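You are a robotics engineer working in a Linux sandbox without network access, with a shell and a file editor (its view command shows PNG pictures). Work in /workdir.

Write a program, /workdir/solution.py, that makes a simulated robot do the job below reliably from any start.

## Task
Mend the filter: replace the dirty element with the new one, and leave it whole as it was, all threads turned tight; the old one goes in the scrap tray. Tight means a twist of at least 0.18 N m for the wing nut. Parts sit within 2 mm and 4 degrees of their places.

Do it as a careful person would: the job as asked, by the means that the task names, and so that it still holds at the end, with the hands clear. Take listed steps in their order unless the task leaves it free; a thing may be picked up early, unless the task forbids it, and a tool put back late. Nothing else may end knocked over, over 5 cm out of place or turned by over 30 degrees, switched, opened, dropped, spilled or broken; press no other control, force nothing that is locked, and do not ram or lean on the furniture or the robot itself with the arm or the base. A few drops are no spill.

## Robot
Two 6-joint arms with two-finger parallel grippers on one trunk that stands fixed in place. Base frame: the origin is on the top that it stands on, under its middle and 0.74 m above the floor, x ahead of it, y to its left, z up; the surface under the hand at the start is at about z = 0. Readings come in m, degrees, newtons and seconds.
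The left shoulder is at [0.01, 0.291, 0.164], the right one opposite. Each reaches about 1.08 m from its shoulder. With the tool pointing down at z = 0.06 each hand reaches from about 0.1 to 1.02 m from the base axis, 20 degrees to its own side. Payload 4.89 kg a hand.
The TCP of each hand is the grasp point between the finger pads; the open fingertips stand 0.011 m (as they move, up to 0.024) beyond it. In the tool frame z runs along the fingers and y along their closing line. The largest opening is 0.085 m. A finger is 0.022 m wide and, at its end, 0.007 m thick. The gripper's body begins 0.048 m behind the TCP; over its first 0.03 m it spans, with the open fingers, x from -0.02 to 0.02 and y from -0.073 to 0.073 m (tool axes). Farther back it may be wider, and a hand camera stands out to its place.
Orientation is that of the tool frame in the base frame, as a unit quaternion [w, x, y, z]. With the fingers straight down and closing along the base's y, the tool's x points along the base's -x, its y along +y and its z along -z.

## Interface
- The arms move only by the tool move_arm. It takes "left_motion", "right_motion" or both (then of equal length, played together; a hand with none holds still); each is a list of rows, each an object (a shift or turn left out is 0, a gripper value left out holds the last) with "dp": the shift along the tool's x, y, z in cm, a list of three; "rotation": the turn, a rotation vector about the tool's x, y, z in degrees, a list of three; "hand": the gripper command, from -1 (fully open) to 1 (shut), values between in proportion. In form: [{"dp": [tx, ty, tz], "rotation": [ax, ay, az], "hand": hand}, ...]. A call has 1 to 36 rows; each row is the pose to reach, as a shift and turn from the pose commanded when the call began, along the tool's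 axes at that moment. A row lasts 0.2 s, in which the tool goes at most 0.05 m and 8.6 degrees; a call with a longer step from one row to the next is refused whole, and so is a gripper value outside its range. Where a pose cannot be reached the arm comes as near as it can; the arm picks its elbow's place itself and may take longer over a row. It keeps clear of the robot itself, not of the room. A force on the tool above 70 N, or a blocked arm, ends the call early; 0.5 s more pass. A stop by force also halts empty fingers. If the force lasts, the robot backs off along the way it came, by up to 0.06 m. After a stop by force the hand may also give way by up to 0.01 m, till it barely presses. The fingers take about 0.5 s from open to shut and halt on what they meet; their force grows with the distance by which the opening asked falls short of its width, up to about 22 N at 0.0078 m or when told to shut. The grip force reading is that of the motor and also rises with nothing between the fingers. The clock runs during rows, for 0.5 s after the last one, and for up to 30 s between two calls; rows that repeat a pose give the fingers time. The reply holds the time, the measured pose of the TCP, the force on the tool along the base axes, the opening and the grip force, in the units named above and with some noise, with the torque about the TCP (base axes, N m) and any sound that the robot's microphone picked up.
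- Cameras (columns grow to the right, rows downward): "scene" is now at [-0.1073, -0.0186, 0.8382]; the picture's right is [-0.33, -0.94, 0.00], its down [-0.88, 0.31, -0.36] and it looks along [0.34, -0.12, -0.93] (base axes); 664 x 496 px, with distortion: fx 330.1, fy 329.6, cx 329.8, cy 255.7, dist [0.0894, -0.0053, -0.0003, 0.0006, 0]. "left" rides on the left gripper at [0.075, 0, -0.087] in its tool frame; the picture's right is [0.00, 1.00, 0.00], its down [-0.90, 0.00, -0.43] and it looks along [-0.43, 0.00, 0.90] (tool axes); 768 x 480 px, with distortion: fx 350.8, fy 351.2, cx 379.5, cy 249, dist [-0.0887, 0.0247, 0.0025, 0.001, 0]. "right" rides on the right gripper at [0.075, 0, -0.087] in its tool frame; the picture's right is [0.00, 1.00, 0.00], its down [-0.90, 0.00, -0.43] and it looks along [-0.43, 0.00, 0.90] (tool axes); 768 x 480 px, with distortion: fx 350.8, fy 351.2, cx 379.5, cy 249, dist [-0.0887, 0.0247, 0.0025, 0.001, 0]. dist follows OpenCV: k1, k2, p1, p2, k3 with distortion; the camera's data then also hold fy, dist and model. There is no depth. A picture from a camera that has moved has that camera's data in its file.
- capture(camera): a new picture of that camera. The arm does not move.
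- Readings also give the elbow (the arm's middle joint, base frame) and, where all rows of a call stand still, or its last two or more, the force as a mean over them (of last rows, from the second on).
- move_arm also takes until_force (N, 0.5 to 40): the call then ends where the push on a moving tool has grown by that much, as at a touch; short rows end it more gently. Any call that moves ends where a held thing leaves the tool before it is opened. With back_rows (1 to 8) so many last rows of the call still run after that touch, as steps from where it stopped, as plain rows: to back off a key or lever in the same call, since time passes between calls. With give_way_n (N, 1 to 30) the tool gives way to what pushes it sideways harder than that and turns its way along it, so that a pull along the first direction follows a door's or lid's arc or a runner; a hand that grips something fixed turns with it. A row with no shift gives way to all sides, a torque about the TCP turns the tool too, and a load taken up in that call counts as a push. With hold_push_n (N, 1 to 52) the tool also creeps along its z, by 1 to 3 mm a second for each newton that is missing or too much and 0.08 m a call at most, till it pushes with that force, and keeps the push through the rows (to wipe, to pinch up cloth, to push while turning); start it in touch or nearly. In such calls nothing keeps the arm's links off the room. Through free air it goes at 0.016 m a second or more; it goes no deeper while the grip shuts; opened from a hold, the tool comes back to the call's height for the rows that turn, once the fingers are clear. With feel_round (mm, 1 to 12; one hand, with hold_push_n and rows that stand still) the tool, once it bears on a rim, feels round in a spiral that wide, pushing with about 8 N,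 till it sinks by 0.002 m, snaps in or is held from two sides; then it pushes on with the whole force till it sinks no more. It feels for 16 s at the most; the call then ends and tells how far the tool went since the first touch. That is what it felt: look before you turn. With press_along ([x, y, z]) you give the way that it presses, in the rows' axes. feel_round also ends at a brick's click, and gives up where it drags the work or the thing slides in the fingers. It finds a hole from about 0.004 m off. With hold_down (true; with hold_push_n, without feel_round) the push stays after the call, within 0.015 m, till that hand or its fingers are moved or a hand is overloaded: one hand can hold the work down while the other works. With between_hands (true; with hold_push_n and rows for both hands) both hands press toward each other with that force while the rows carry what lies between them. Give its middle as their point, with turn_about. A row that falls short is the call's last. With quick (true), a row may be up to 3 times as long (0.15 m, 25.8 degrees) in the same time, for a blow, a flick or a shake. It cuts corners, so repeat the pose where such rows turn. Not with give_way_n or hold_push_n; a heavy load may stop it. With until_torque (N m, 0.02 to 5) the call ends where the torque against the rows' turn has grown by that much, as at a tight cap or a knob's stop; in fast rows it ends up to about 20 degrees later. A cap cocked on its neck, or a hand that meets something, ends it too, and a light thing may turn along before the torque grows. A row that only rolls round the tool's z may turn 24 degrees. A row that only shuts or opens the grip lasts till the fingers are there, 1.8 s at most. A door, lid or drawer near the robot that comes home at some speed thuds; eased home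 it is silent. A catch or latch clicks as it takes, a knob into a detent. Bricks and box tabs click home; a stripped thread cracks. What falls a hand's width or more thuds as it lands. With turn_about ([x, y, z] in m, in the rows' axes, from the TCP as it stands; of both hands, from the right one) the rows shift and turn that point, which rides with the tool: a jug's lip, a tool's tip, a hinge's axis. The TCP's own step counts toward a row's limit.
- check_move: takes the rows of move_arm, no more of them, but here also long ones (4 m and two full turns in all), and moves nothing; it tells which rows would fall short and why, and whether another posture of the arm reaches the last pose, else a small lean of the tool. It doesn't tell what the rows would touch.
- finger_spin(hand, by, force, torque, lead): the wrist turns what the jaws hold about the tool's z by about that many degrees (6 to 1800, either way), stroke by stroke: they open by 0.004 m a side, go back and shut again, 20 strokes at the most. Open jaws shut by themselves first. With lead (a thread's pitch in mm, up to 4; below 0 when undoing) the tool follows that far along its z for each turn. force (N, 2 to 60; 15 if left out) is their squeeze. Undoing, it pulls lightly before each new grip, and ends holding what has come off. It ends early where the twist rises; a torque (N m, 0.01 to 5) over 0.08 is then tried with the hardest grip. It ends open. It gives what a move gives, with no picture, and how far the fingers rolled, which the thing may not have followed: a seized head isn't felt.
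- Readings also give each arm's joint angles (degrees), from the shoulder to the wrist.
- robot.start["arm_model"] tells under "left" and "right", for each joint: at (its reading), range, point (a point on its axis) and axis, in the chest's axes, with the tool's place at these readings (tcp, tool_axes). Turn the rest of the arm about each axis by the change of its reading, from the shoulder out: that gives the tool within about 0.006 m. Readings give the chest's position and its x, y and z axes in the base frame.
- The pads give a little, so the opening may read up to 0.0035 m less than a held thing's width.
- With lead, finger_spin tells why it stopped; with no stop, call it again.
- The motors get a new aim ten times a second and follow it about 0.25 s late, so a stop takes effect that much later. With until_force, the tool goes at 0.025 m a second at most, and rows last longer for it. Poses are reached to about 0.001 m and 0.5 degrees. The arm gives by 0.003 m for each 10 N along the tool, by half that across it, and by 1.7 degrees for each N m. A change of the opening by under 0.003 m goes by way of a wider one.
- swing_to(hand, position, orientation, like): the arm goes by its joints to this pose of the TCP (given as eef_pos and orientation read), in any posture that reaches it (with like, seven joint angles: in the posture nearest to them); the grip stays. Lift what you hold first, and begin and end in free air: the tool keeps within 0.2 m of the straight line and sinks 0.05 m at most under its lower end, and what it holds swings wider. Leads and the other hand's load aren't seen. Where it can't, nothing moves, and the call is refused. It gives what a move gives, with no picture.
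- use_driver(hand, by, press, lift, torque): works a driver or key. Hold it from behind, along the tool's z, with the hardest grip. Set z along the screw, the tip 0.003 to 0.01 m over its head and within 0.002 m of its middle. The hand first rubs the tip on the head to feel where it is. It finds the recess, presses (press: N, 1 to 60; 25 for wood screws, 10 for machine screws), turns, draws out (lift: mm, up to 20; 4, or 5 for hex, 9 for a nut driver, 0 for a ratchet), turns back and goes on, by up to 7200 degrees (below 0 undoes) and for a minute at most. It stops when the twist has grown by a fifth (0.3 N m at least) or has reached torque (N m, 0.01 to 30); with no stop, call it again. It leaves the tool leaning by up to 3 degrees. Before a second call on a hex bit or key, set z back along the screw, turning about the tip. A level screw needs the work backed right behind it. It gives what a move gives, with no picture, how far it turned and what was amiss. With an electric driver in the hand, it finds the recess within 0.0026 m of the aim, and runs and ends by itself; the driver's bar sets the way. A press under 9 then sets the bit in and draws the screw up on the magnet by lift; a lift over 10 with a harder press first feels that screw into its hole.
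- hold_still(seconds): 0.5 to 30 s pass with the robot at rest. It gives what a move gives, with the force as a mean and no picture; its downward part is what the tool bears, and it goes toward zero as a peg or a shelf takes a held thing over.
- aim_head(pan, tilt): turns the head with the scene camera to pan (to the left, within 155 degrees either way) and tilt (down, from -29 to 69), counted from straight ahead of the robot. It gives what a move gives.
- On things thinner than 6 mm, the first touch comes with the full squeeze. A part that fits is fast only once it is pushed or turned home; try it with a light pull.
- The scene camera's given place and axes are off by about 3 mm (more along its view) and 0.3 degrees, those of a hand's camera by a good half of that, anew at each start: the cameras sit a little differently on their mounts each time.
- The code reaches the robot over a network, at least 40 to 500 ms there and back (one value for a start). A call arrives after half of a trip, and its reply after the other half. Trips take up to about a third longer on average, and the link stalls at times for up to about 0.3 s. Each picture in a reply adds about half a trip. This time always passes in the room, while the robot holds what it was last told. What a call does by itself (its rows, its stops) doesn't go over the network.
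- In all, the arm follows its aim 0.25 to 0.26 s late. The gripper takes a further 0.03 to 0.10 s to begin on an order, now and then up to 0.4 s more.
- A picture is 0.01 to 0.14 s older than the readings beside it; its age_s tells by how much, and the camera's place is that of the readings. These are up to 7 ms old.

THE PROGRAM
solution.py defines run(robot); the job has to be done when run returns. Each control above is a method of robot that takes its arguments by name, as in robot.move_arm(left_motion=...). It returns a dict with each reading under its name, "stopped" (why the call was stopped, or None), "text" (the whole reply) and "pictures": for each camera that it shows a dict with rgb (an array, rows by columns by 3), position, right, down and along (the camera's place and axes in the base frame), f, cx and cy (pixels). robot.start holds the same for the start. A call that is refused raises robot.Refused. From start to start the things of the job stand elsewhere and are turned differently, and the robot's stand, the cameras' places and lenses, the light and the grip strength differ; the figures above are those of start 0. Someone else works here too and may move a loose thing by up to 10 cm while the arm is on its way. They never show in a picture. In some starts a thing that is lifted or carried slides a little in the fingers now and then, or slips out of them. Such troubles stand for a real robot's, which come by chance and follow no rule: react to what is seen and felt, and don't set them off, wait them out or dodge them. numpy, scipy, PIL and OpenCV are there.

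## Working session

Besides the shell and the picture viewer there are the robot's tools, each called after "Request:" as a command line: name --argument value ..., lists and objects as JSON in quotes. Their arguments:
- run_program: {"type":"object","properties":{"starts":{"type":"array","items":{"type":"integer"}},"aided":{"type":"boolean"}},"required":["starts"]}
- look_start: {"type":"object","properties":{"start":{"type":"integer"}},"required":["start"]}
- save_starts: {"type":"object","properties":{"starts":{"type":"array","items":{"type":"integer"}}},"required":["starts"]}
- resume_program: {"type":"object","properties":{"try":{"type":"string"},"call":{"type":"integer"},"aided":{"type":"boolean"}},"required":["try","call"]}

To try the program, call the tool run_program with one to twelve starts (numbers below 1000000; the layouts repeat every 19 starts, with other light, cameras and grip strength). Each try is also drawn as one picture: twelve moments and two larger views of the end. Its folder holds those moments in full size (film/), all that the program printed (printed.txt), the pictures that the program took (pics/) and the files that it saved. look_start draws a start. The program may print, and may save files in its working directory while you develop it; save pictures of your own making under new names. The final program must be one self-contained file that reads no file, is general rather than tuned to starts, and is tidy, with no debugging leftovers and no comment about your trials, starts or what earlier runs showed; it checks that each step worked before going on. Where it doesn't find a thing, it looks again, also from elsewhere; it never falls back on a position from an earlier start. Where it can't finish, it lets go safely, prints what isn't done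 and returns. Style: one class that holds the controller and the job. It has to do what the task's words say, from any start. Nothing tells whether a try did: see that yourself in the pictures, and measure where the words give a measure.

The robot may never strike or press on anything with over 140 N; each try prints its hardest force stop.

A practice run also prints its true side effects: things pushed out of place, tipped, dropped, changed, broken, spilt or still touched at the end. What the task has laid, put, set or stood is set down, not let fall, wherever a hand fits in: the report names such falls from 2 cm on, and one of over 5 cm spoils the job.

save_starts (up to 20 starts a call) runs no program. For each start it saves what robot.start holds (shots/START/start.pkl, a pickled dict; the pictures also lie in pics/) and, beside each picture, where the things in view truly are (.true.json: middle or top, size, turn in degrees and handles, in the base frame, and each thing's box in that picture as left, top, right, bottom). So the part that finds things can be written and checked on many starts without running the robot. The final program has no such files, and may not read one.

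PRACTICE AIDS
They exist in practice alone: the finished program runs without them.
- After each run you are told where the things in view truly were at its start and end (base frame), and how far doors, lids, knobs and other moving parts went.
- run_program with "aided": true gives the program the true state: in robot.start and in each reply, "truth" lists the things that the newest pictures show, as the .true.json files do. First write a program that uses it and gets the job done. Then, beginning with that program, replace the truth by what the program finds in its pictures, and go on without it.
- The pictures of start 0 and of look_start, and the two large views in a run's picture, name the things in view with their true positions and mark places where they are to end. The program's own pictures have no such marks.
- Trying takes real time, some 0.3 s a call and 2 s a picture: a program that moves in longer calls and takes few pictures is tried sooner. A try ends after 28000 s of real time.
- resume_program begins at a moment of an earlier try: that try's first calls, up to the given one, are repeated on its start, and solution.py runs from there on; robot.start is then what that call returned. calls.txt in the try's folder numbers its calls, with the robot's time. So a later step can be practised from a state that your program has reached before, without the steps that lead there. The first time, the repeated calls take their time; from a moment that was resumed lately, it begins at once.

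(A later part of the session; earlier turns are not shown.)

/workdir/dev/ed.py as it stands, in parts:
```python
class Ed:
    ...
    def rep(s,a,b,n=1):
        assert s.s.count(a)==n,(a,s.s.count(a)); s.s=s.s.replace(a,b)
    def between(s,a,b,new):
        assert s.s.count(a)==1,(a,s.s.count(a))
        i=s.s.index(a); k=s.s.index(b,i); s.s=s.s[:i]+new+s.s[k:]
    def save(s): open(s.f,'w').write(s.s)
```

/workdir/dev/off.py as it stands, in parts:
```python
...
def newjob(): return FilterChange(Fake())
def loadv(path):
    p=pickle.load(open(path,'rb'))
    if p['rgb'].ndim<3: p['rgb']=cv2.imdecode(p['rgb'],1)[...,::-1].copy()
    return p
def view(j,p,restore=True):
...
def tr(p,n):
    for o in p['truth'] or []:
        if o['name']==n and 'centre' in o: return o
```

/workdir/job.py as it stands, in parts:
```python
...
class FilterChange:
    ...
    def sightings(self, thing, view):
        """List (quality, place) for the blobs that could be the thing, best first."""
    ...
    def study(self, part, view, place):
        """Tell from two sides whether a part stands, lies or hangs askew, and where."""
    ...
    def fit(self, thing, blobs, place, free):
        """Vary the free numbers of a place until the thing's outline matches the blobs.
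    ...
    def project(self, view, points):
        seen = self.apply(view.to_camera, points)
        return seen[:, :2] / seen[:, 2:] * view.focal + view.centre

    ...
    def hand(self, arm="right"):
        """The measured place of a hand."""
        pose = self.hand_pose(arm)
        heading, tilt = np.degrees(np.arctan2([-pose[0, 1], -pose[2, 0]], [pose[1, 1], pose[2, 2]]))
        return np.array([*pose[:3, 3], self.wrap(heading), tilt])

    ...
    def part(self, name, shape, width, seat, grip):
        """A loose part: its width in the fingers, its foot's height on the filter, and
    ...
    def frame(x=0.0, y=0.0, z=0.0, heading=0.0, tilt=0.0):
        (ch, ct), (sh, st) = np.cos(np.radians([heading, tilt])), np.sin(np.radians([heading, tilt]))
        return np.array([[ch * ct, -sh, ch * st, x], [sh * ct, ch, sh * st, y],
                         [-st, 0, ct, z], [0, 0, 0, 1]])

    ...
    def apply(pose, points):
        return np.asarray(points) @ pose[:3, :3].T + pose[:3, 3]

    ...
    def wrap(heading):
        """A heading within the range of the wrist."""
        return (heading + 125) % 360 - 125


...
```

```bash
cd /workdir; cat dev/build.sh dev/sum.sh dev/wrap.py dev/inj_topple.py dev/inj_slip.py dev/ed.py dev/off.py dev/t7.py
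```

```text
#!/bin/bash
# dev/build.sh            -> final file
# dev/build.sh wrap [inj] -> with logging (and a fault injection file)
cd /workdir
if [ -z "$1" ]; then cp job.py solution.py; else cat job.py dev/wrap.py $2 > solution.py; fi
python3 -m py_compile solution.py && wc -l solution.py
#!/bin/bash
# dev/sum.sh run start : short story of a try
grep -h "INJECT\|LOST\|< study\|< locate\|< examine (0\(,\|\.[0-5]\)\|! \|< pick\|> set_right\|> set_aside\|> bring\|< is_s\|< lower\|< stays F\|< sees\|< unscrew\|< tighten\|< put_down F\|Error\|passed its\|blocked" /workdir/runs/$1_start$2/log.txt | cut -c1-${3:-110}


# ======================= dev wrapper (never part of the final program) =======================
import pickle as _pk, time as _tm, traceback as _tb, json as _js
def _f(x):
    if isinstance(x,SimpleNamespace): return getattr(x,'name','<obj>')
    if isinstance(x,np.ndarray):
        if x.shape==(5,): return '[%.4f %.4f %.4f %.0f %.0f]'%tuple(x)
        return np.array2string(x,precision=4,suppress_small=True) if x.size<7 else '<arr>'
    if isinstance(x,(float,np.floating)): return '%.4g'%x
    if isinstance(x,(list,tuple)):
        if len(x)==5 and all(isinstance(v,(int,float,np.number)) for v in x): return _f(np.array(x,float))
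        return '('+','.join(_f(v) for v in x)+')' if len(x)<4 else '<%d>'%len(x)
    if isinstance(x,str): return x[:90]
    if callable(x): return getattr(x,'__name__','fn')
    return str(x)[:40]
class _Proxy:
    def __init__(s,robot,log): s._r=robot; s._log=log; s.start=robot.start; s.Refused=robot.Refused; s.n=0; s.np=0; s.job=None; s.truth={}; s.calls=0
    def __getattr__(s,name):
        def f(**kw):
            r=getattr(s._r,name)(**kw); s.calls+=1
            if name=='capture':
                s.np+=1; pic=dict(r['pictures'][kw['camera']]); j=s.job
                ok,jpg=cv2.imencode('.png',pic['rgb'][...,::-1]); pic['rgb']=jpg
                pic.update(state={k:v for k,v in j.reading.items() if k not in('pictures','text','arm_model')},truth=r.get('truth'),shift=j.camera_shift,places={t.name:None if t.place is None else t.place.copy() for t in j.things},held=j.held and j.held.name,hold=j.hold,camera=kw['camera'])
                _pk.dump(pic,open('v%03d.pkl'%s.np,'wb'))
                s._log('PIC %d %s '%(s.np,kw['camera'])+' '.join('%s%s y%d t%d;'%(o['name'].split()[0],o['centre'],o['yaw'],o['tilt']) for o in r.get('truth') or [] if 'centre' in o and o['name']!='leaflet'))
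            elif name=='check_move':
                if 'every row' not in r['text']: s._log('. check '+r['text'][:160].replace('\n',' '))
            else:
                s.job.reading=r
                s._log('. #%d %s t%.1f %s w%.4f f%.0f F%s Tz%.2f %s %s %s'%(s.calls,name[:4],r['t'],_f(s.job.hand()),r['right_gripper_width'],r['right_finger_force'],r['right_ft_force'],r['right_ft_torque'][2],{k:v for k,v in kw.items() if 'motion' not in k} or '',(r['stopped'] or '')[:110],r.get('heard') or ''))
            return r
        return f
def run(robot):
    out=open('log.txt','w'); depth=[0]
    def log(m): out.write(' '*depth[0]+m+'\n'); out.flush()
    px=_Proxy(robot,log); job=FilterChange(px); px.job=job; counts={}
    def trace(name):
        fn=getattr(job,name)
        def g(*a,**k):
            quiet=name in('fit_upright',)
            log('> %s %s'%(name,' '.join(_f(x) for x in a))); depth[0]+=1; t=_tm.process_time()
            try: r=fn(*a,**k)
            except Exception as e: log('! %s %r'%(name,e)); raise
            finally: depth[0]-=1
            log('< %s %s'%(name,_f(r))+(' cpu%.1f'%(_tm.process_time()-t) if _tm.process_time()-t>1.5 else '')+(' '+_f(a[0].place) if name=='locate' and a[0].place is not None else ''))
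            if r is False and name in('pick','stays','holding','locate','lower_over_stud','is_seated','is_scrapped','put_down','screw_on','tighten') or name=='study':
                key=name+(':'+a[0].name if a and isinstance(a[0],SimpleNamespace) else ''); counts[key]=counts.get(key,0)+1
            return r
        setattr(job,name,g)
    for n in 'prepare measure_filter bring sees_nut_on_stud scrap is_scrapped fit_on is_seated lower_over_stud inspect withdraw unscrew screw_on tighten read_twist fetch set_right pick set_aside put_down locate study stays best_heading examine'.split():
        if hasattr(job,n): trace(n)
    fit=job.fit
    def fit2(thing,blobs,place,free):
        r=fit(thing,blobs,place,free)
        if len(blobs)==1 and r[0]>0.2 or r[0]==0: log('fit %s q%.2f %s'%(thing.name,r[0],_f(r[1])))
        return r
    job.fit=fit2
    holding=job.holding
    def holding2():
        was=job.held; r=holding()
        if was is not None and not r: log('LOST '+was.name); counts['LOST:'+was.name]=counts.get('LOST:'+was.name,0)+1
        return r
    job.holding=holding2
    if 'inject' in globals(): inject(job,px,log)
    try: job.run()
    except Exception: log(_tb.format_exc()); print(_tb.format_exc()[-600:])
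    print(counts,'pics',px.np); log('COUNTS %s'%counts)


def inject(job,px,log):
    rng=np.random.default_rng(int(abs(px.start['right_eef_pos'][0])*1e4)+SEED); travel=job.travel
    todo=[WHO[i] for i in rng.permutation(len(WHO))[:COUNT]]
    def travel2(goal):
        part=job.held
        if part and part.name in todo and abs(job.hand()[4])<3 and abs(goal[4])<3 and np.linalg.norm(job.hand()[:2]-goal[:2])>0.03:
            job.rise(job.CRUISE); a=job.hand(); spots=[]
            for _ in range(200):
                xy=a[:2]+rng.uniform(0.1,1)*(goal[:2]-a[:2])+rng.normal(0,0.02,2)
                if job.distances(np.array([[*xy,0.012]]))[0]>MARGIN: spots.append(np.array([*xy,rng.uniform(0.09,0.14),rng.uniform(-80,180),rng.uniform(50,60)]))
            try: g=job.choose(spots[:60],0.085) if spots else None
            except LookupError: g=None
            if g is not None and job.holding():
                todo.remove(part.name); travel(g)
                if job.holding():
                    log('INJECT topple %s'%part.name); print('inj',part.name,end='; ')
                    job.set_fingers(0.085); job.move(g+(0.17-g[2])*job.UP); job.set_fingers(0); job.move([*g[:2],0.17,g[3],0]); return
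        return travel(goal)
    job.travel=travel2
SEED=0; COUNT=2; MARGIN=0.03; WHO=['wing nut','bowl','old element','new element']


def inject(job,px,log,P=0.12,MAXN=4):
    rng=np.random.default_rng(int(abs(px.start['right_eef_pos'][0])*1e4)+SEED); call=job.call; n=[0]
    def call2(control,**kw):
        rows=kw.get('right_motion')
        if control=='move_arm' and job.held and rows and len(rows)>1 and 'dp' in rows[-1] and 'hold_push_n' not in kw and np.linalg.norm(rows[-1]['dp'])>2 and job.reading['right_gripper_width']>0.002 and n[0]<MAXN and rng.random()<(P*0.4 if 'until_force' in kw else P*1.5):
            n[0]+=1; k=int(rng.integers(0,len(rows)-1)); w=min(job.reading['right_gripper_width']+0.014,0.085)
            rows=[dict(r) for r in rows]; rows[k]['hand']=1-2*w/0.085
            rows=(rows+[dict(rows[-1])]*3)[:k+3]; rows=[dict(r) for r in rows]+[dict(rows[-1],hand=1.0) for _ in range(3)]
            log('INJECT slip %s row %d'%(job.held.name,k)); print('inj',job.held.name,end='; ')
            call(control,right_motion=rows[:36]); job.reading['stopped']='stopped: the held thing left the tool'
            return job.reading['stopped']
        return call(control,**kw)
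    job.call=call2
SEED=0
class Ed:
    def __init__(s,f='/workdir/job.py'): s.f=f; s.s=open(f).read()
    def rep(s,a,b,n=1):
        assert s.s.count(a)==n,(a,s.s.count(a)); s.s=s.s.replace(a,b)
    def between(s,a,b,new):
        assert s.s.count(a)==1,(a,s.s.count(a))
        i=s.s.index(a); k=s.s.index(b,i); s.s=s.s[:i]+new+s.s[k:]
    def save(s): open(s.f,'w').write(s.s)
import sys,pickle,cv2,numpy as np,glob
sys.path.insert(0,'/workdir'); sys.path.insert(0,'/workdir/dev')
from job import FilterChange
np.set_printoptions(precision=4,suppress=True,linewidth=200)
class Fake:
    start=None
    class Refused(Exception): pass
    def capture(s,camera): return {'pictures':{camera:s.pic}}
def newjob(): return FilterChange(Fake())
def loadv(path):
    p=pickle.load(open(path,'rb'))
    if p['rgb'].ndim<3: p['rgb']=cv2.imdecode(p['rgb'],1)[...,::-1].copy()
    return p
def view(j,p,restore=True):
    j.robot.pic=p; j.reading=p['state']
    if restore and 'places' in p:
        j.camera_shift=p['shift']; j.hold=p['hold']; j.held=None
        for t in j.things:
            t.place=p['places'].get(t.name)
            if t.name==p['held']: j.held=t
    v=j.look('scene' if p['rgb'].shape[1]==664 else 'right'); 
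    K=np.array([[p['f'],0,p['cx']],[0,p['fy'],p['cy']],[0,0,1.]]); v.bgr=cv2.undistort(p['rgb'],K,np.array(p['dist'],float))[...,::-1].copy()
    return v
def draw(j,v,thing,place,im=None,col=(0,255,0)):
    im=v.bgr.copy() if im is None else im
    cv2.drawContours(im,cv2.findContours(j.paint(v,thing.shape,j.frame(*place)),cv2.RETR_LIST,cv2.CHAIN_APPROX_NONE)[0],-1,col,1); return im
def tr(p,n):
    for o in p['truth'] or []:
        if o['name']==n and 'centre' in o: return o
from off import *
rows=[]
for f in sys.argv[2:]:
    j=newjob(); p=loadv(f); v=view(j,p); t=getattr(j,sys.argv[1])
    sc=j.colour(t,v); im=v.bgr.copy()
    for q,pl in j.sightings(t,v): draw(j,v,t,pl,im); print(f,round(q,2),pl)
    rows.append(np.hstack([im,cv2.applyColorMap(np.uint8((sc*v.known+1)*127),cv2.COLORMAP_JET)]))
cv2.imwrite('tmp/a.png',np.vstack(rows))
```

```bash
cd /workdir && bash dev/sum.sh 014 0 | cut -c1-220 | head -150
```

```text
 < locate True [0.1852 0.0002 0.0600 0 0]
> bring wing nut g
  < sees_nut_on_stud True
  < unscrew True
 > set_aside wing nut
  INJECT topple wing nut
  LOST wing nut
  < sees_nut_on_stud False
    < study (0.6566,[0.2200 0.0494 0.0090 110 90]) cpu1.6
  < locate True cpu2.4 [0.2200 0.0494 0.0090 110 90]
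  > set_right wing nut
   < pick False
  < sees_nut_on_stud False
    < study (0.6323,[0.2193 0.0496 0.0090 109 90])
  < locate True [0.2193 0.0496 0.0090 109 90]
  > set_right wing nut
   < pick False
  < sees_nut_on_stud False
    < study (0.6339,[0.2202 0.0506 0.0090 109 90])
  < locate True [0.2202 0.0506 0.0090 109 90]
  > set_right wing nut
   < pick True
   > set_aside wing nut 179.4 -30
  < sees_nut_on_stud False
    < study (0.8035,[0.2367 0.1620 0.0090 -6 90])
  < locate True [0.2367 0.1620 0.0090 -6 90]
  > set_right wing nut
   < pick False
  < sees_nut_on_stud False
    < study (0.8363,[0.2229 0.1529 0.0090 -52 90])
  < locate True cpu1.8 [0.2229 0.1529 0.0090 -52 90]
  > set_right wing nut
   < pick False
  < sees_nut_on_stud False
    < study (0.8353,[0.2111 0.1491 0.0090 -91 90])
  < locate True [0.2111 0.1491 0.0090 -91 90]
  > set_right wing nut
   < pick False
  < sees_nut_on_stud False
    < study (0.8267,[0.2113 0.1463 0.0090 -90 90])
  < locate True cpu1.6 [0.2113 0.1463 0.0090 -90 90]
  > set_right wing nut
   < pick False
 ! bring RuntimeError('the wing nut could not be put in its place')
COUNTS {'LOST:wing nut': 1, 'study:wing nut': 7, 'pick:wing nut': 6}
```

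```bash
cd /workdir && awk '/INJECT/{f=1} f' runs/014_start0/log.txt | grep -v "^ *fit " | cut -c1-200 | sed -n 95,215p
```

```text
     . check right hand would fall short: row 8, 9, 10, 11, 12 (row 8: joint 6 at its end (1 is at the shoulder); short by 0.001 m and 59.0 degrees; another posture of the a
     . #162 move t276.8 [0.2279 0.0512 0.1438 86 0] w0.0853 f0 F[0.1, 0.1, -0.3] Tz0.01   
     . #163 move t279.8 [0.2361 0.0545 0.1455 165 0] w0.0853 f0 F[0.9, -0.5, 0.5] Tz0.04   
     PIC 18 right new[0.136, 0.101, 0.023] y9 t0; filter[0.185, 0.0, 0.06] y-90 t0; wing[0.231, 0.054, 0.011] y71 t180; scrap[0.109, -0.164, 0.013] y-56 t0;
    < study (0.6339,[0.2202 0.0506 0.0090 109 90])
   < examine (0.6339,[0.2202 0.0506 0.0090 109 90])
  < locate True [0.2202 0.0506 0.0090 109 90]
  > set_right wing nut
   > pick wing nut <9> 0.0185 0.048
    . check right hand would fall short: row 8, 9, 10, 11, 12 (row 8: joint 6 at its end (1 is at the shoulder); short by 0.0 m and 55.0 degrees; another posture of the arm
    . #167 move t283.0 [0.2361 0.0545 0.1455 165 0] w0.0684 f0 F[-0.2, 0.1, 0.4] Tz-0.02   
    . #168 move t286.7 [0.2152 0.0650 0.1448 109 45] w0.0684 f0 F[0.4, 0.1, 0.0] Tz-0.01   
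    . #169 move t288.3 [0.2157 0.0654 0.0496 109 45] w0.0684 f0 F[0.4, -0.2, 0.2] Tz0.01   
    > stays wing nut
     PIC 19 right new[0.136, 0.101, 0.023] y9 t0; filter[0.185, 0.0, 0.06] y-90 t0; wing[0.231, 0.054, 0.011] y71 t180; scrap[0.109, -0.164, 0.013] y-56 t0;
    < stays True
    . #171 move t290.1 [0.2147 0.0654 0.0513 109 45] w0.0684 f0 F[-0.5, 0.6, -0.1] Tz0.02   
    . #172 move t292.6 [0.2144 0.0657 0.0274 109 45] w0.0684 f0 F[-0.7, 0.5, 1.2] Tz-0.01 {'until_force': 5}  
    > stays wing nut
     PIC 20 right new[0.136, 0.101, 0.023] y9 t0; filter[0.185, 0.0, 0.06] y-90 t0; wing[0.231, 0.054, 0.011] y71 t180; scrap[0.109, -0.164, 0.013] y-56 t0;
    < stays True
    . #174 move t294.3 [0.2152 0.0655 0.0259 109 45] w0.0684 f1 F[-1.0, 1.9, 1.2] Tz-0.07   
    . #175 move t296.8 [0.2100 0.0670 0.0312 109 45] w0.0176 f22 F[-17.7, 2.3, 15.6] Tz-0.27   
   < pick True
   > set_aside wing nut 179.4 -30
    . #176 move t298.6 [0.2151 0.0642 0.1644 109 45] w0.0168 f22 F[-0.7, -0.1, 0.3] Tz-0.01   
    . #178 move t302.8 [0.2141 0.0637 0.1672 109 45] w0.0168 f22 F[0.1, 0.4, -0.2] Tz0.00   
    . #179 move t307.4 [0.2171 0.1376 0.1678 45 -30] w0.0168 f22 F[0.3, 0.0, -0.1] Tz-0.03   
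    . #180 move t308.8 [0.2171 0.1386 0.1013 45 -30] w0.0168 f22 F[0.7, 0.5, -0.6] Tz0.01   
    > put_down [0.2182 0.1382 0.0368 45 -30]
     . #181 move t311.8 [0.2191 0.1369 0.0520 45 -29] w0.0168 f22 F[-0.1, -1.0, 0.1] Tz0.01 {'until_force': 4}  
     . #182 move t314.9 [0.2173 0.1391 0.0341 45 -30] w0.0168 f21 F[-0.9, -0.3, 0.6] Tz-0.01 {'until_force': 3} stopped in row 11 (right hand): the force on the tool changed by as much as was asked; t
     . #183 move t316.1 [0.2173 0.1391 0.0340 45 -30] w0.0366 f0 F[-0.3, 0.3, -0.5] Tz0.01   
     . #184 move t317.7 [0.2181 0.1358 0.1464 45 -30] w0.0366 f0 F[-0.4, -0.4, 0.1] Tz0.02   
    < put_down True
   < set_aside True cpu2.7
  < set_right None cpu3.1
 < fetch False cpu4.6
 > fetch wing nut
  > sees_nut_on_stud 
   . #185 move t319.1 [0.2181 0.1359 0.1461 45 -30] w0.0850 f0 F[0.3, -0.1, -0.3] Tz-0.01   
   . #187 move t321.4 [0.2312 0.0471 0.1447 45 -0] w0.0850 f0 F[-0.1, 1.0, 0.5] Tz0.01   
   PIC 21 right new[0.136, 0.101, 0.023] y9 t0; filter[0.185, 0.0, 0.06] y-90 t0; wing[0.236, 0.161, 0.007] y84 t117; scrap[0.109, -0.164, 0.013] y-56 t0;
   > best_heading wing nut [0.1850 0.0001 0.1092 0 0] <obj> <arr>
   < best_heading (0.1178,[0.1850 0.0001 0.1092 108 0])
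  < sees_nut_on_stud False
  > locate wing nut
   > examine wing nut [0.2292 0.1509 0.0112 135 0]
    . #190 move t324.6 [0.2315 0.1519 0.1442 0 -0] w0.0850 f0 F[-0.5, -0.3, -0.8] Tz-0.04   
    . #191 move t325.8 [0.2292 0.1508 0.1449 0 -0] w0.0850 f0 F[0.2, -0.2, -0.4] Tz0.00   
    PIC 22 right new[0.136, 0.101, 0.023] y9 t0; filter[0.185, 0.0, 0.06] y-90 t0; wing[0.236, 0.161, 0.007] y84 t117; scrap[0.109, -0.164, 0.013] y-56 t0;
    > study wing nut <obj> [0.2347 0.1614 0.0112 -6 0]
     . #194 move t330.4 [0.2303 0.1571 0.1447 94 0] w0.0850 f0 F[-0.6, 0.2, -0.4] Tz-0.01   
     . #195 move t333.6 [0.2345 0.1607 0.1451 180 0] w0.0850 f0 F[-0.4, 0.0, -0.4] Tz0.01   
     PIC 23 right new[0.136, 0.101, 0.023] y9 t0; filter[0.185, 0.0, 0.06] y-90 t0; wing[0.236, 0.161, 0.007] y84 t117; scrap[0.109, -0.164, 0.013] y-56 t0;
    < study (0.8035,[0.2367 0.1620 0.0090 -6 90])
   < examine (0.8035,[0.2367 0.1620 0.0090 -6 90])
  < locate True [0.2367 0.1620 0.0090 -6 90]
  > set_right wing nut
   > pick wing nut <9> 0.0185 0.048
    . #198 move t336.6 [0.2345 0.1607 0.1451 180 0] w0.0682 f0 F[-0.2, -0.8, -0.3] Tz-0.01   
    . #199 move t338.3 [0.2459 0.1617 0.1455 174 -15] w0.0682 f0 F[-0.4, 0.5, -1.0] Tz0.03   
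    . #200 move t339.9 [0.2477 0.1608 0.0526 174 -15] w0.0682 f0 F[0.9, -0.6, 0.3] Tz0.02   
    > stays wing nut
     PIC 24 right new[0.136, 0.101, 0.023] y9 t0; filter[0.185, 0.0, 0.06] y-90 t0; wing[0.236, 0.161, 0.007] y84 t117; scrap[0.109, -0.164, 0.013] y-56 t0;
    < stays True
    . #202 move t341.7 [0.2459 0.1610 0.0518 174 -15] w0.0682 f0 F[-0.6, -0.1, 0.3] Tz-0.02   
    . #203 move t344.1 [0.2449 0.1608 0.0264 174 -15] w0.0682 f0 F[0.0, -1.4, 0.2] Tz0.03 {'until_force': 5}  
    > stays wing nut
     PIC 25 right new[0.136, 0.101, 0.023] y9 t0; filter[0.185, 0.0, 0.06] y-90 t0; wing[0.236, 0.161, 0.007] y84 t117; scrap[0.109, -0.164, 0.013] y-56 t0;
    < stays True
    . #205 move t345.9 [0.2464 0.1608 0.0274 175 -15] w0.0682 f0 F[0.8, -0.1, 0.2] Tz0.04   
    . #206 move t347.5 [0.2461 0.1613 0.0286 175 -15] w0.0000 f16 F[0.8, 0.6, 3.8] Tz-0.01   
    . #207 move t349.3 [0.2466 0.1613 0.0272 174 -15] w0.0688 f0 F[-0.2, 0.2, -0.2] Tz-0.04   
    . #208 move t350.6 [0.2463 0.1620 0.0536 175 -15] w0.0688 f0 F[0.8, 0.1, 0.9] Tz-0.02   
   < pick False
  < set_right None
 < fetch False cpu2.0
 > fetch wing nut
  > sees_nut_on_stud 
   . #209 move t351.8 [0.2463 0.1620 0.0535 175 -15] w0.0848 f0 F[0.7, -0.4, 0.0] Tz-0.01   
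   . #211 move t353.9 [0.2461 0.1616 0.1447 175 -15] w0.0848 f0 F[0.6, 0.2, -0.2] Tz-0.02   
   . #212 move t356.1 [0.1194 -0.0019 0.1466 180 -0] w0.0848 f0 F[0.0, 0.2, -0.5] Tz0.02   
   PIC 26 right new[0.136, 0.101, 0.023] y9 t0; filter[0.185, 0.0, 0.06] y-90 t0; wing[0.222, 0.152, 0.007] y40 t117; scrap[0.109, -0.164, 0.013] y-56 t0;
   > best_heading wing nut [0.1850 0.0001 0.1092 0 0] <obj> <arr>
   < best_heading (0.1343,[0.1850 0.0001 0.1092 90 0])
  < sees_nut_on_stud False
  > locate wing nut
   > examine wing nut [0.2367 0.1620 0.0090 -6 90]
    . #215 move t360.7 [0.1815 0.0860 0.1434 86 0] w0.0848 f0 F[0.2, 0.0, -0.1] Tz0.00   
    . #216 move t363.9 [0.2360 0.1602 0.1455 -0 -0] w0.0848 f0 F[-0.9, 0.2, 0.4] Tz-0.01   
    PIC 27 right new[0.136, 0.101, 0.023] y9 t0; filter[0.185, 0.0, 0.06] y-90 t0; wing[0.222, 0.152, 0.007] y40 t117; scrap[0.109, -0.164, 0.013] y-56 t0;
    > study wing nut <obj> [0.2203 0.1512 0.0112 -42 0]
     . check right hand would fall short: row 8, 9, 10, 11, 12 (row 8: joint 6 at its end (1 is at the shoulder); short by 0.002 m and 66.0 degrees; another posture of the a
     . #220 move t368.9 [0.2274 0.1562 0.1448 87 0] w0.0848 f0 F[1.4, 0.3, -0.3] Tz0.01   
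     . #221 move t372.0 [0.2213 0.1514 0.1452 165 0] w0.0848 f0 F[-0.7, -0.4, 0.7] Tz0.02   
     PIC 28 right new[0.136, 0.101, 0.023] y9 t0; filter[0.185, 0.0, 0.06] y-90 t0; wing[0.222, 0.152, 0.007] y40 t117; scrap[0.109, -0.164, 0.013] y-56 t0;
    < study (0.8363,[0.2229 0.1529 0.0090 -52 90])
   < examine (0.8363,[0.2229 0.1529 0.0090 -52 90]) cpu1.8
  < locate True cpu1.8 [0.2229 0.1529 0.0090 -52 90]
  > set_right wing nut
   > pick wing nut <9> 0.0185 0.048
    . #224 move t375.0 [0.2213 0.1513 0.1456 165 0] w0.0682 f0 F[1.0, 0.3, 0.2] Tz-0.01   
    . #225 move t377.4 [0.2286 0.1450 0.1451 128 -15] w0.0682 f0 F[0.1, 0.9, 0.4] Tz0.02   
    . #226 move t379.1 [0.2279 0.1456 0.0513 128 -15] w0.0682 f0 F[1.0, -0.3, -0.1] Tz0.00   
    > stays wing nut
     PIC 29 right new[0.136, 0.101, 0.023] y9 t0; filter[0.185, 0.0, 0.06] y-90 t0; wing[0.222, 0.152, 0.007] y40 t117; scrap[0.109, -0.164, 0.013] y-56 t0;
    < stays True
    . #228 move t380.9 [0.2288 0.1458 0.0523 128 -15] w0.0682 f0 F[-0.6, -0.8, -0.2] Tz-0.02   
    . #229 move t383.3 [0.2300 0.1448 0.0283 128 -15] w0.0682 f0 F[-0.1, 0.1, 0.6] Tz-0.02 {'until_force': 5}  
    > stays wing nut
     PIC 30 right new[0.136, 0.101, 0.023] y9 t0; filter[0.185, 0.0, 0.06] y-90 t0; wing[0.222, 0.152, 0.007] y40 t117; scrap[0.109, -0.164, 0.013] y-56 t0;
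    < stays True
    . #231 move t385.1 [0.2285 0.1449 0.0266 128 -15] w0.0682 f0 F[-0.4, -0.4, 0.4] Tz0.02   
    . #232 move t386.4 [0.2287 0.1451 0.0275 128 -15] w0.0682 f0 F[0.6, 0.7, -0.3] Tz0.03   
    . #233 move t388.0 [0.2289 0.1452 0.0272 128 -15] w0.0116 f22 F[0.0, -0.3, 0.5] Tz0.02   
    . #234 move t389.4 [0.2289 0.1452 0.0272 128 -15] w0.0680 f0 F[-0.5, -0.6, -0.8] Tz-0.02   
    . #235 move t390.8 [0.2285 0.1449 0.0517 128 -15] w0.0680 f0 F[0.0, 0.1, -0.1] Tz0.00   
   < pick False
  < set_right None
 < fetch False cpu2.4
```

```bash
cd /workdir && cat > tmp/v.py <<'E'
import sys; sys.path.insert(0,'dev')
from off import *
rows=[]
for n in (13,14,22,23,27,28,25,30):
    j=newjob(); p=loadv('runs/014_start0/v%03d.pkl'%n); v=view(j,p); o=tr(p,'wing nut')
    if o is None: print(n,'none'); continue
    print(n,o)
    u=j.project(v,[o['centre']])[0].astype(int)
    im=cv2.copyMakeBorder(v.bgr,100,100,100,100,0)[u[1]+100-60:u[1]+160,u[0]+40:u[0]+160]
    rows.append(cv2.resize(im,None,fx=3,fy=3,interpolation=cv2.INTER_CUBIC))
cv2.imwrite('tmp/a.png',np.vstack([np.hstack(rows[:4]),np.hstack(rows[4:8])]))
E
python3 tmp/v.py | cut -c1-250; grep -n "PIC" runs/014_start0/log.txt | sed -n 8,20p | cut -c1-200
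```

```text
13 {'name': 'wing nut', 'centre': [0.231, 0.054, 0.011], 'size': [0.042, 0.018, 0.023], 'yaw': 71.0, 'tilt': 180, 'foot_top_z': [0.0, 0.023]}
14 {'name': 'wing nut', 'centre': [0.231, 0.054, 0.011], 'size': [0.042, 0.018, 0.023], 'yaw': 71.0, 'tilt': 180, 'foot_top_z': [0.0, 0.023]}
22 {'name': 'wing nut', 'centre': [0.236, 0.161, 0.007], 'size': [0.042, 0.018, 0.023], 'yaw': 84.0, 'tilt': 117, 'foot_top_z': [-0.006, 0.02]}
23 {'name': 'wing nut', 'centre': [0.236, 0.161, 0.007], 'size': [0.042, 0.018, 0.023], 'yaw': 84.0, 'tilt': 117, 'foot_top_z': [-0.006, 0.02]}
27 {'name': 'wing nut', 'centre': [0.222, 0.152, 0.007], 'size': [0.042, 0.018, 0.023], 'yaw': 40.0, 'tilt': 117, 'foot_top_z': [-0.006, 0.02]}
28 {'name': 'wing nut', 'centre': [0.222, 0.152, 0.007], 'size': [0.042, 0.018, 0.023], 'yaw': 40.0, 'tilt': 117, 'foot_top_z': [-0.006, 0.02]}
25 {'name': 'wing nut', 'centre': [0.236, 0.161, 0.007], 'size': [0.042, 0.018, 0.023], 'yaw': 84.0, 'tilt': 117, 'foot_top_z': [-0.006, 0.02]}
30 {'name': 'wing nut', 'centre': [0.222, 0.152, 0.007], 'size': [0.042, 0.018, 0.023], 'yaw': 40.0, 'tilt': 117, 'foot_top_z': [-0.006, 0.02]}
150:    PIC 8 right new[0.136, 0.101, 0.023] y9 t0; filter[0.185, 0.0, 0.06] y-90 t0; wing[0.231, 0.054, 0.011] y71 t180; scrap[0.109, -0.164, 0.013] y-56 t0;
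158:    PIC 9 right new[0.136, 0.101, 0.023] y9 t0; filter[0.185, 0.0, 0.06] y-90 t0; wing[0.231, 0.054, 0.011] y71 t180; scrap[0.109, -0.164, 0.013] y-56 t0;
165:     PIC 10 right new[0.136, 0.101, 0.023] y9 t0; filter[0.185, 0.0, 0.06] y-90 t0; wing[0.231, 0.054, 0.011] y71 t180; scrap[0.109, -0.164, 0.013] y-56 t0;
175:     PIC 11 right new[0.136, 0.101, 0.023] y9 t0; filter[0.185, 0.0, 0.06] y-90 t0; wing[0.231, 0.054, 0.011] y71 t180; scrap[0.109, -0.164, 0.013] y-56 t0;
190:   PIC 12 right new[0.136, 0.101, 0.023] y9 t0; filter[0.185, 0.0, 0.06] y-90 t0; wing[0.231, 0.054, 0.011] y71 t180; scrap[0.109, -0.164, 0.013] y-56 t0;
197:    PIC 13 right new[0.136, 0.101, 0.023] y9 t0; filter[0.185, 0.0, 0.06] y-90 t0; wing[0.231, 0.054, 0.011] y71 t180; scrap[0.109, -0.164, 0.013] y-56 t0;
204:     PIC 14 right new[0.136, 0.101, 0.023] y9 t0; filter[0.185, 0.0, 0.06] y-90 t0; wing[0.231, 0.054, 0.011] y71 t180; scrap[0.109, -0.164, 0.013] y-56 t0;
214:     PIC 15 right new[0.136, 0.101, 0.023] y9 t0; filter[0.185, 0.0, 0.06] y-90 t0; wing[0.231, 0.054, 0.011] y71 t180; scrap[0.109, -0.164, 0.013] y-56 t0;
229:   PIC 16 right new[0.136, 0.101, 0.023] y9 t0; filter[0.185, 0.0, 0.06] y-90 t0; wing[0.231, 0.054, 0.011] y71 t180; scrap[0.109, -0.164, 0.013] y-56 t0;
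236:    PIC 17 right new[0.136, 0.101, 0.023] y9 t0; filter[0.185, 0.0, 0.06] y-90 t0; wing[0.231, 0.054, 0.011] y71 t180; scrap[0.109, -0.164, 0.013] y-56 t0;
244:     PIC 18 right new[0.136, 0.101, 0.023] y9 t0; filter[0.185, 0.0, 0.06] y-90 t0; wing[0.231, 0.054, 0.011] y71 t180; scrap[0.109, -0.164, 0.013] y-56 t0;
255:     PIC 19 right new[0.136, 0.101, 0.023] y9 t0; filter[0.185, 0.0, 0.06] y-90 t0; wing[0.231, 0.054, 0.011] y71 t180; scrap[0.109, -0.164, 0.013] y-56 t0;
261:     PIC 20 right new[0.136, 0.101, 0.023] y9 t0; filter[0.185, 0.0, 0.06] y-90 t0; wing[0.231, 0.054, 0.011] y71 t180; scrap[0.109, -0.164, 0.013] y-56 t0;
```

View /workdir/tmp/a.png

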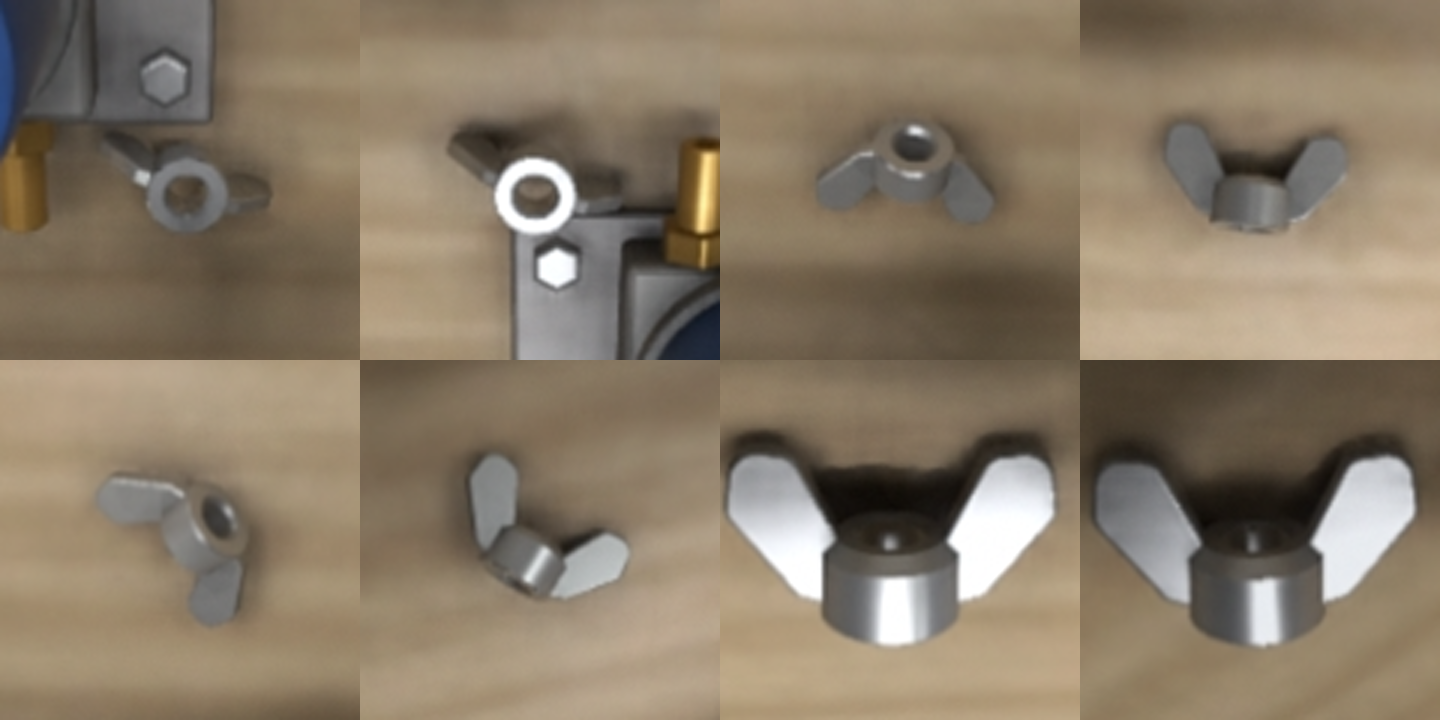

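```bash
cd /workdir && for d in runs/014_start{1,2,4} runs/013_start*; do echo $d $(grep -h "PIC" $d/log.txt | grep -o "new\[[^;]*;" | sed 's/.* t//' | uniq | tr -d '\n'); done; echo; for d in runs/01[0-4]_start*; do [ -f $d/log.txt ] && echo $d $(grep -h "INJECT\|LOST " $d/log.txt | tr -s ' ' | tr '\n' ';' | cut -c1-200); done | sed 's/INJECT/I/g; s/ element//g; s/wing //g' | cut -c1-170
```

```text
runs/014_start1 0;
runs/014_start2 0;90;0;
runs/014_start4 0;90;180;
runs/013_start0 0;
runs/013_start1 0;
runs/013_start10 0;
runs/013_start12 0;
runs/013_start13 0;
runs/013_start14 0;
runs/013_start15 0;
runs/013_start2 0;
runs/013_start3 0;
runs/013_start4 0;
runs/013_start7 0;
runs/013_start9 0;

runs/010_start0 LOST bowl;
runs/010_start12
runs/010_start3 LOST nut; LOST nut;
runs/010_start9 LOST nut;
runs/011_start0 LOST nut; I slip nut row 2; LOST nut;
runs/011_start1 I slip nut row 1; LOST nut; I slip nut row 2; LOST nut; I slip bowl row 0; LOST bowl; I slip bowl row 0; LOST bowl;
runs/011_start10 I slip nut row 0; LOST nut; LOST bowl; I slip bowl row 1; LOST bowl;
runs/011_start12 I slip nut row 1; LOST nut;
runs/011_start13 I slip nut row 3; LOST nut; I slip nut row 0; LOST nut;
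runs/011_start14 I slip bowl row 0; LOST bowl; I slip old row 2; LOST old; I slip bowl row 2; LOST bowl;
runs/011_start15 LOST nut; I slip old row 0; LOST old;
runs/011_start2
runs/011_start3 I slip nut row 0; LOST nut; I slip nut row 0; LOST nut; LOST nut; I slip nut row 0; LOST nut;
runs/011_start4 I slip bowl row 1; LOST bowl;
runs/011_start7
runs/011_start9 I slip bowl row 9; LOST bowl;
runs/013_start0
runs/013_start1
runs/013_start10
runs/013_start12
runs/013_start13
runs/013_start14
runs/013_start15
runs/013_start2
runs/013_start3
runs/013_start4
runs/013_start7
runs/013_start9
runs/014_start0 I topple nut; LOST nut;
runs/014_start1 I topple nut; LOST nut; I topple old; LOST old;
runs/014_start2 I topple old; LOST old; I topple new; LOST new;
runs/014_start4 I topple old; LOST old; I topple new; LOST new;
```

```bash
cd /workdir && grep -h "PIC" runs/014_start4/log.txt | grep -o "PIC [0-9]*\|new\[[^;]*;" | tr '\n' ' ' | cut -c1-1800; cat runs/014_start4/printed.txt | tail -5; ls runs/014_start4 | head -80 | tr '\n' ' '
```

```text
PIC 1 new[0.091, 0.14, 0.023] y59 t0; PIC 2 new[0.091, 0.14, 0.023] y59 t0; PIC 3 new[0.091, 0.14, 0.023] y59 t0; PIC 4 new[0.091, 0.14, 0.023] y59 t0; PIC 5 new[0.091, 0.14, 0.023] y59 t0; PIC 6 new[0.091, 0.14, 0.023] y59 t0; PIC 7 new[0.091, 0.14, 0.023] y59 t0; PIC 8 new[0.091, 0.14, 0.023] y59 t0; PIC 9 new[0.091, 0.14, 0.023] y59 t0; PIC 10 new[0.091, 0.14, 0.023] y59 t0; PIC 11 new[0.091, 0.14, 0.023] y59 t0; PIC 12 new[0.091, 0.14, 0.023] y59 t0; PIC 13 new[0.091, 0.14, 0.023] y59 t0; PIC 14 new[0.091, 0.14, 0.023] y59 t0; PIC 15 new[0.091, 0.14, 0.023] y59 t0; PIC 16 new[0.091, 0.14, 0.023] y59 t0; PIC 17 new[0.091, 0.14, 0.023] y59 t0; PIC 18 new[0.091, 0.14, 0.023] y59 t0; PIC 19 new[0.092, 0.118, 0.023] y-178 t90; PIC 20 new[0.092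, 0.118, 0.023] y-178 t90; PIC 21 new[0.092, 0.118, 0.023] y-178 t90; PIC 22 new[0.092, 0.118, 0.023] y-178 t90; PIC 23 new[0.092, 0.118, 0.023] y-178 t90; PIC 24 new[0.092, 0.118, 0.023] y-178 t90; PIC 25 new[0.266, 0.302, 0.023] y15 t90; PIC 26 new[0.266, 0.302, 0.023] y15 t90; PIC 27 new[0.266, 0.302, 0.023] y15 t90; PIC 28 new[0.266, 0.302, 0.023] y15 t90; PIC 29 new[0.266, 0.302, 0.023] y15 t90; PIC 30 new[0.256, 0.282, 0.023] y32 t180; PIC 31 new[0.256, 0.282, 0.023] y32 t180; PIC 32 new[0.256, 0.282, 0.023] y32 t180; PIC 33 new[0.256, 0.282, 0.023] y32 t180; PIC 34 new[0.256, 0.282, 0.023] y32 t180; PIC 35 new[0.185, 0.1, 0.059] y32 t180; PIC 36 new[0.185, 0.1, 0.059] y32 t180; PIC 37 new[0.185, 0.1, 0.059] y32 t180; PIC 38 new[0.185, 0.1, 0.059] y32 t180; PIC 39 new[0.185, 0.1, 0.059] y32 t180; PIC 40 new[0.185, 0.1, 0.059] y32 t180; PIC 41 new[0.185, 0.1, 0.059] y32 t180; PIC 42 new[0.185, 0.1, 0.059] y32 t180; PIC 43 new[0.185, 0.1, 0.059] y32 t180; PIC 44 new[0.185, 0.1, 0.059] y32 t180; PIC 45 new[0.185, 0.1, 0.059] y32 
inj old element; inj new element; The filter is mended.
{'LOST:old element': 1, 'is_seated:old element': 1, 'LOST:new element': 1, 'lower_over_stud:new element': 1, 'is_seated:new element': 3, 'study:new element': 3} pics 45
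calls.txt film film.png log.txt pics printed.txt solution.py v001.pkl v002.pkl v003.pkl v004.pkl v005.pkl v006.pkl v007.pkl v008.pkl v009.pkl v010.pkl v011.pkl v012.pkl v013.pkl v014.pkl v015.pkl v016.pkl v017.pkl v018.pkl v019.pkl v020.pkl v021.pkl v022.pkl v023.pkl v024.pkl v025.pkl v026.pkl v027.pkl v028.pkl v029.pkl v030.pkl v031.pkl v032.pkl v033.pkl v034.pkl v035.pkl v036.pkl v037.pkl v038.pkl v039.pkl v040.pkl v041.pkl v042.pkl v043.pkl v044.pkl v045.pkl 
```

```bash
cd /workdir && cat > tmp/v.py <<'E'
import sys; sys.path.insert(0,'dev')
from off import *
rows=[]
for n in (16,17,25,26,30,31,32,36):
    j=newjob(); p=loadv('runs/014_start4/v%03d.pkl'%n); v=view(j,p); o=tr(p,'new element') or [x for x in p['truth'] if x['name'].startswith('new')][0]
    u=j.project(v,[o['centre']])[0].astype(int).clip((0,0),(767,479))
    im=cv2.copyMakeBorder(v.bgr,100,100,100,100,0)[u[1]+10:u[1]+190,u[0]+10:u[0]+190]
    rows.append(cv2.resize(im,None,fx=2,fy=2,interpolation=cv2.INTER_CUBIC))
cv2.imwrite('tmp/a.png',np.vstack([np.hstack(rows[:4]),np.hstack(rows[4:8])]))
E
python3 tmp/v.py | cut -c1-250
```

```text
(no output)
```

View /workdir/tmp/a.png

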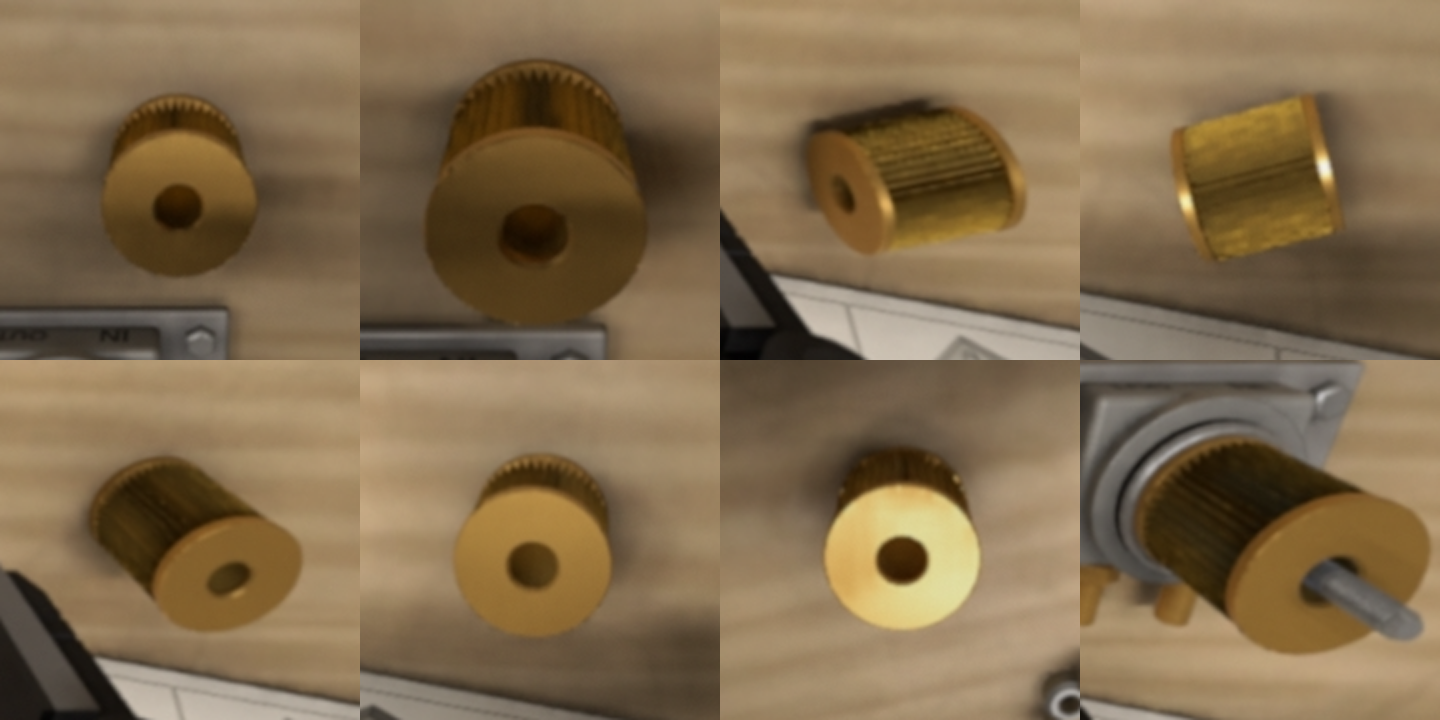

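```bash
cd /workdir && cat > tmp/p.py <<'E'
import sys; sys.path.insert(0,'dev')
from ed import Ed
e=Ed()
e.rep('''        self.parts = [self.nut, self.bowl, self.old, self.new]
''','''        self.nut.rests = [(0.007, 117), (0.0115, 180)]
        self.bowl.rests.append((0.03, 180))
        self.parts = [self.nut, self.bowl, self.old, self.new]
''')
e.between('''        facing, tilt = part.place[3:]
        grips = []''','''            heading, lean = self.hand()[3:]''','''        facing, tilt = part.place[3:]
        point, width = self.apply(self.frame(*part.place), (0, 0, 0.6 * part.grip)), 2 * part.half[1]
        grips = [self.pinch(point, facing + turn, lean, width, 0.017) for turn, lean in
                 ((180, -30), (0, 60), (180, -15), (0, 45), (180, 0), (0, 30), (0, 0))]
        grips += [self.pinch(part.place[:3], facing + turn, 0, width, 0.003) for turn in (90, 270)]
        if self.pick(part, grips, 2 * min(part.half[1:]) - 0.004, 2 * max(part.half[1:]) + 0.006):
''')
e.rep('''    def pick(self, part, grips, least, most):''','''    def pinch(self, point, heading, lean, width, depth):
        """The hand's place that has a point so deep between the pads, table permitting."""
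        height, slope = point[2] - 0.001, abs(np.sin(np.radians(lean)))
        inset = min(0.011, height / max(2 * slope, 0.01))
        depth = min(depth, (height - inset * slope) / np.cos(np.radians(lean)))
        on_pad = (np.sign(lean) * (0.011 - inset), 0, self.fingertip(width) + depth)
        return np.array([*(point - self.apply(self.frame(0, 0, 0, heading, lean), on_pad)),
                         self.wrap(heading), lean])

    def pick(self, part, grips, least, most):''')
e.rep('''    def fingers(self, opening):
        """The fingers as convex pieces in the hand's frame."""
        tip, y = 0.013 * (opening / self.OPEN) ** 2 - 0.024, opening / 2
''','''    def fingertip(self, opening):
        """The height of the fingers' ends in the hand's frame."""
        return 0.013 * (opening / self.OPEN) ** 2 - 0.024

    def fingers(self, opening):
        """The fingers as convex pieces in the hand's frame."""
        tip, y = self.fingertip(opening), opening / 2
''')
e.between('''        for heading in range(0, 360, 45):
            lying''','''        quality, place = max(fits''','''        fits += [self.fit(part, blobs, [*place[:2], height, heading, tilt], [self.X, self.Y, self.HEADING])
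                 for height, tilt in part.rests for heading in range(0, 360, 45)]
''')
e.rep('''        part.width, part.seat, part.grip = width, seat, grip
''','''        part.width, part.seat, part.grip = width, seat, grip
        part.rests = [(radius, 90)]         # height and tilt in which it may lie after a fall
''')
e.save()
E
python3 tmp/p.py && cat > tmp/v.py <<'E'
import sys; sys.path.insert(0,'dev')
from off import *
for a,b in ((9,10),(13,14),(17,18),(22,23),(27,28)):
    j=newjob(); pa=loadv('runs/014_start0/v%03d.pkl'%a); pb=loadv('runs/014_start0/v%03d.pkl'%b); va=view(j,pa); vb=view(j,pb); o=tr(pa,'wing nut')
    j.look_at=lambda *a,**k: vb
    q,pl=j.sightings(j.nut,va)[0]
    print(round(q,2),j.study(j.nut,va,pl),o['centre'],o['yaw'],o['tilt'])
E
python3 tmp/v.py
```

```text
0.7 (np.float64(0.7259306907653809), array([  0.23  ,   0.0539,   0.0115, 154.0882, 180.    ])) [0.231, 0.054, 0.011] 71.0 180
0.68 (np.float64(0.7303587198257446), array([  0.23  ,   0.054 ,   0.0115, -27.0377, 180.    ])) [0.231, 0.054, 0.011] 71.0 180
0.68 (np.float64(0.7377598285675049), array([  0.2296,   0.0532,   0.0115, -26.756 , 180.    ])) [0.231, 0.054, 0.011] 71.0 180
0.85 (np.float64(0.48354852199554443), array([  0.1225,   0.1065,   0.0112, -53.8614,   0.    ])) [0.236, 0.161, 0.007] 84.0 117
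0.83 (np.float64(0.264194518327713), array([  0.1194,   0.1094,   0.0112, -71.6827,   0.    ])) [0.222, 0.152, 0.007] 40.0 117
```

```bash
cd /workdir && python3 dev/t7.py nut runs/014_start0/v022.pkl runs/014_start0/v027.pkl
```

```text
runs/014_start0/v022.pkl 0.85 [  0.1223   0.106    0.0112 128.4014   0.    ]
runs/014_start0/v022.pkl 0.82 [ 0.2347  0.1614  0.0112 -5.8082  0.    ]
runs/014_start0/v027.pkl 0.83 [  0.1182   0.1072   0.0112 -64.3514   0.    ]
runs/014_start0/v027.pkl 0.71 [  0.2203   0.1512   0.0112 -41.5629   0.    ]
```

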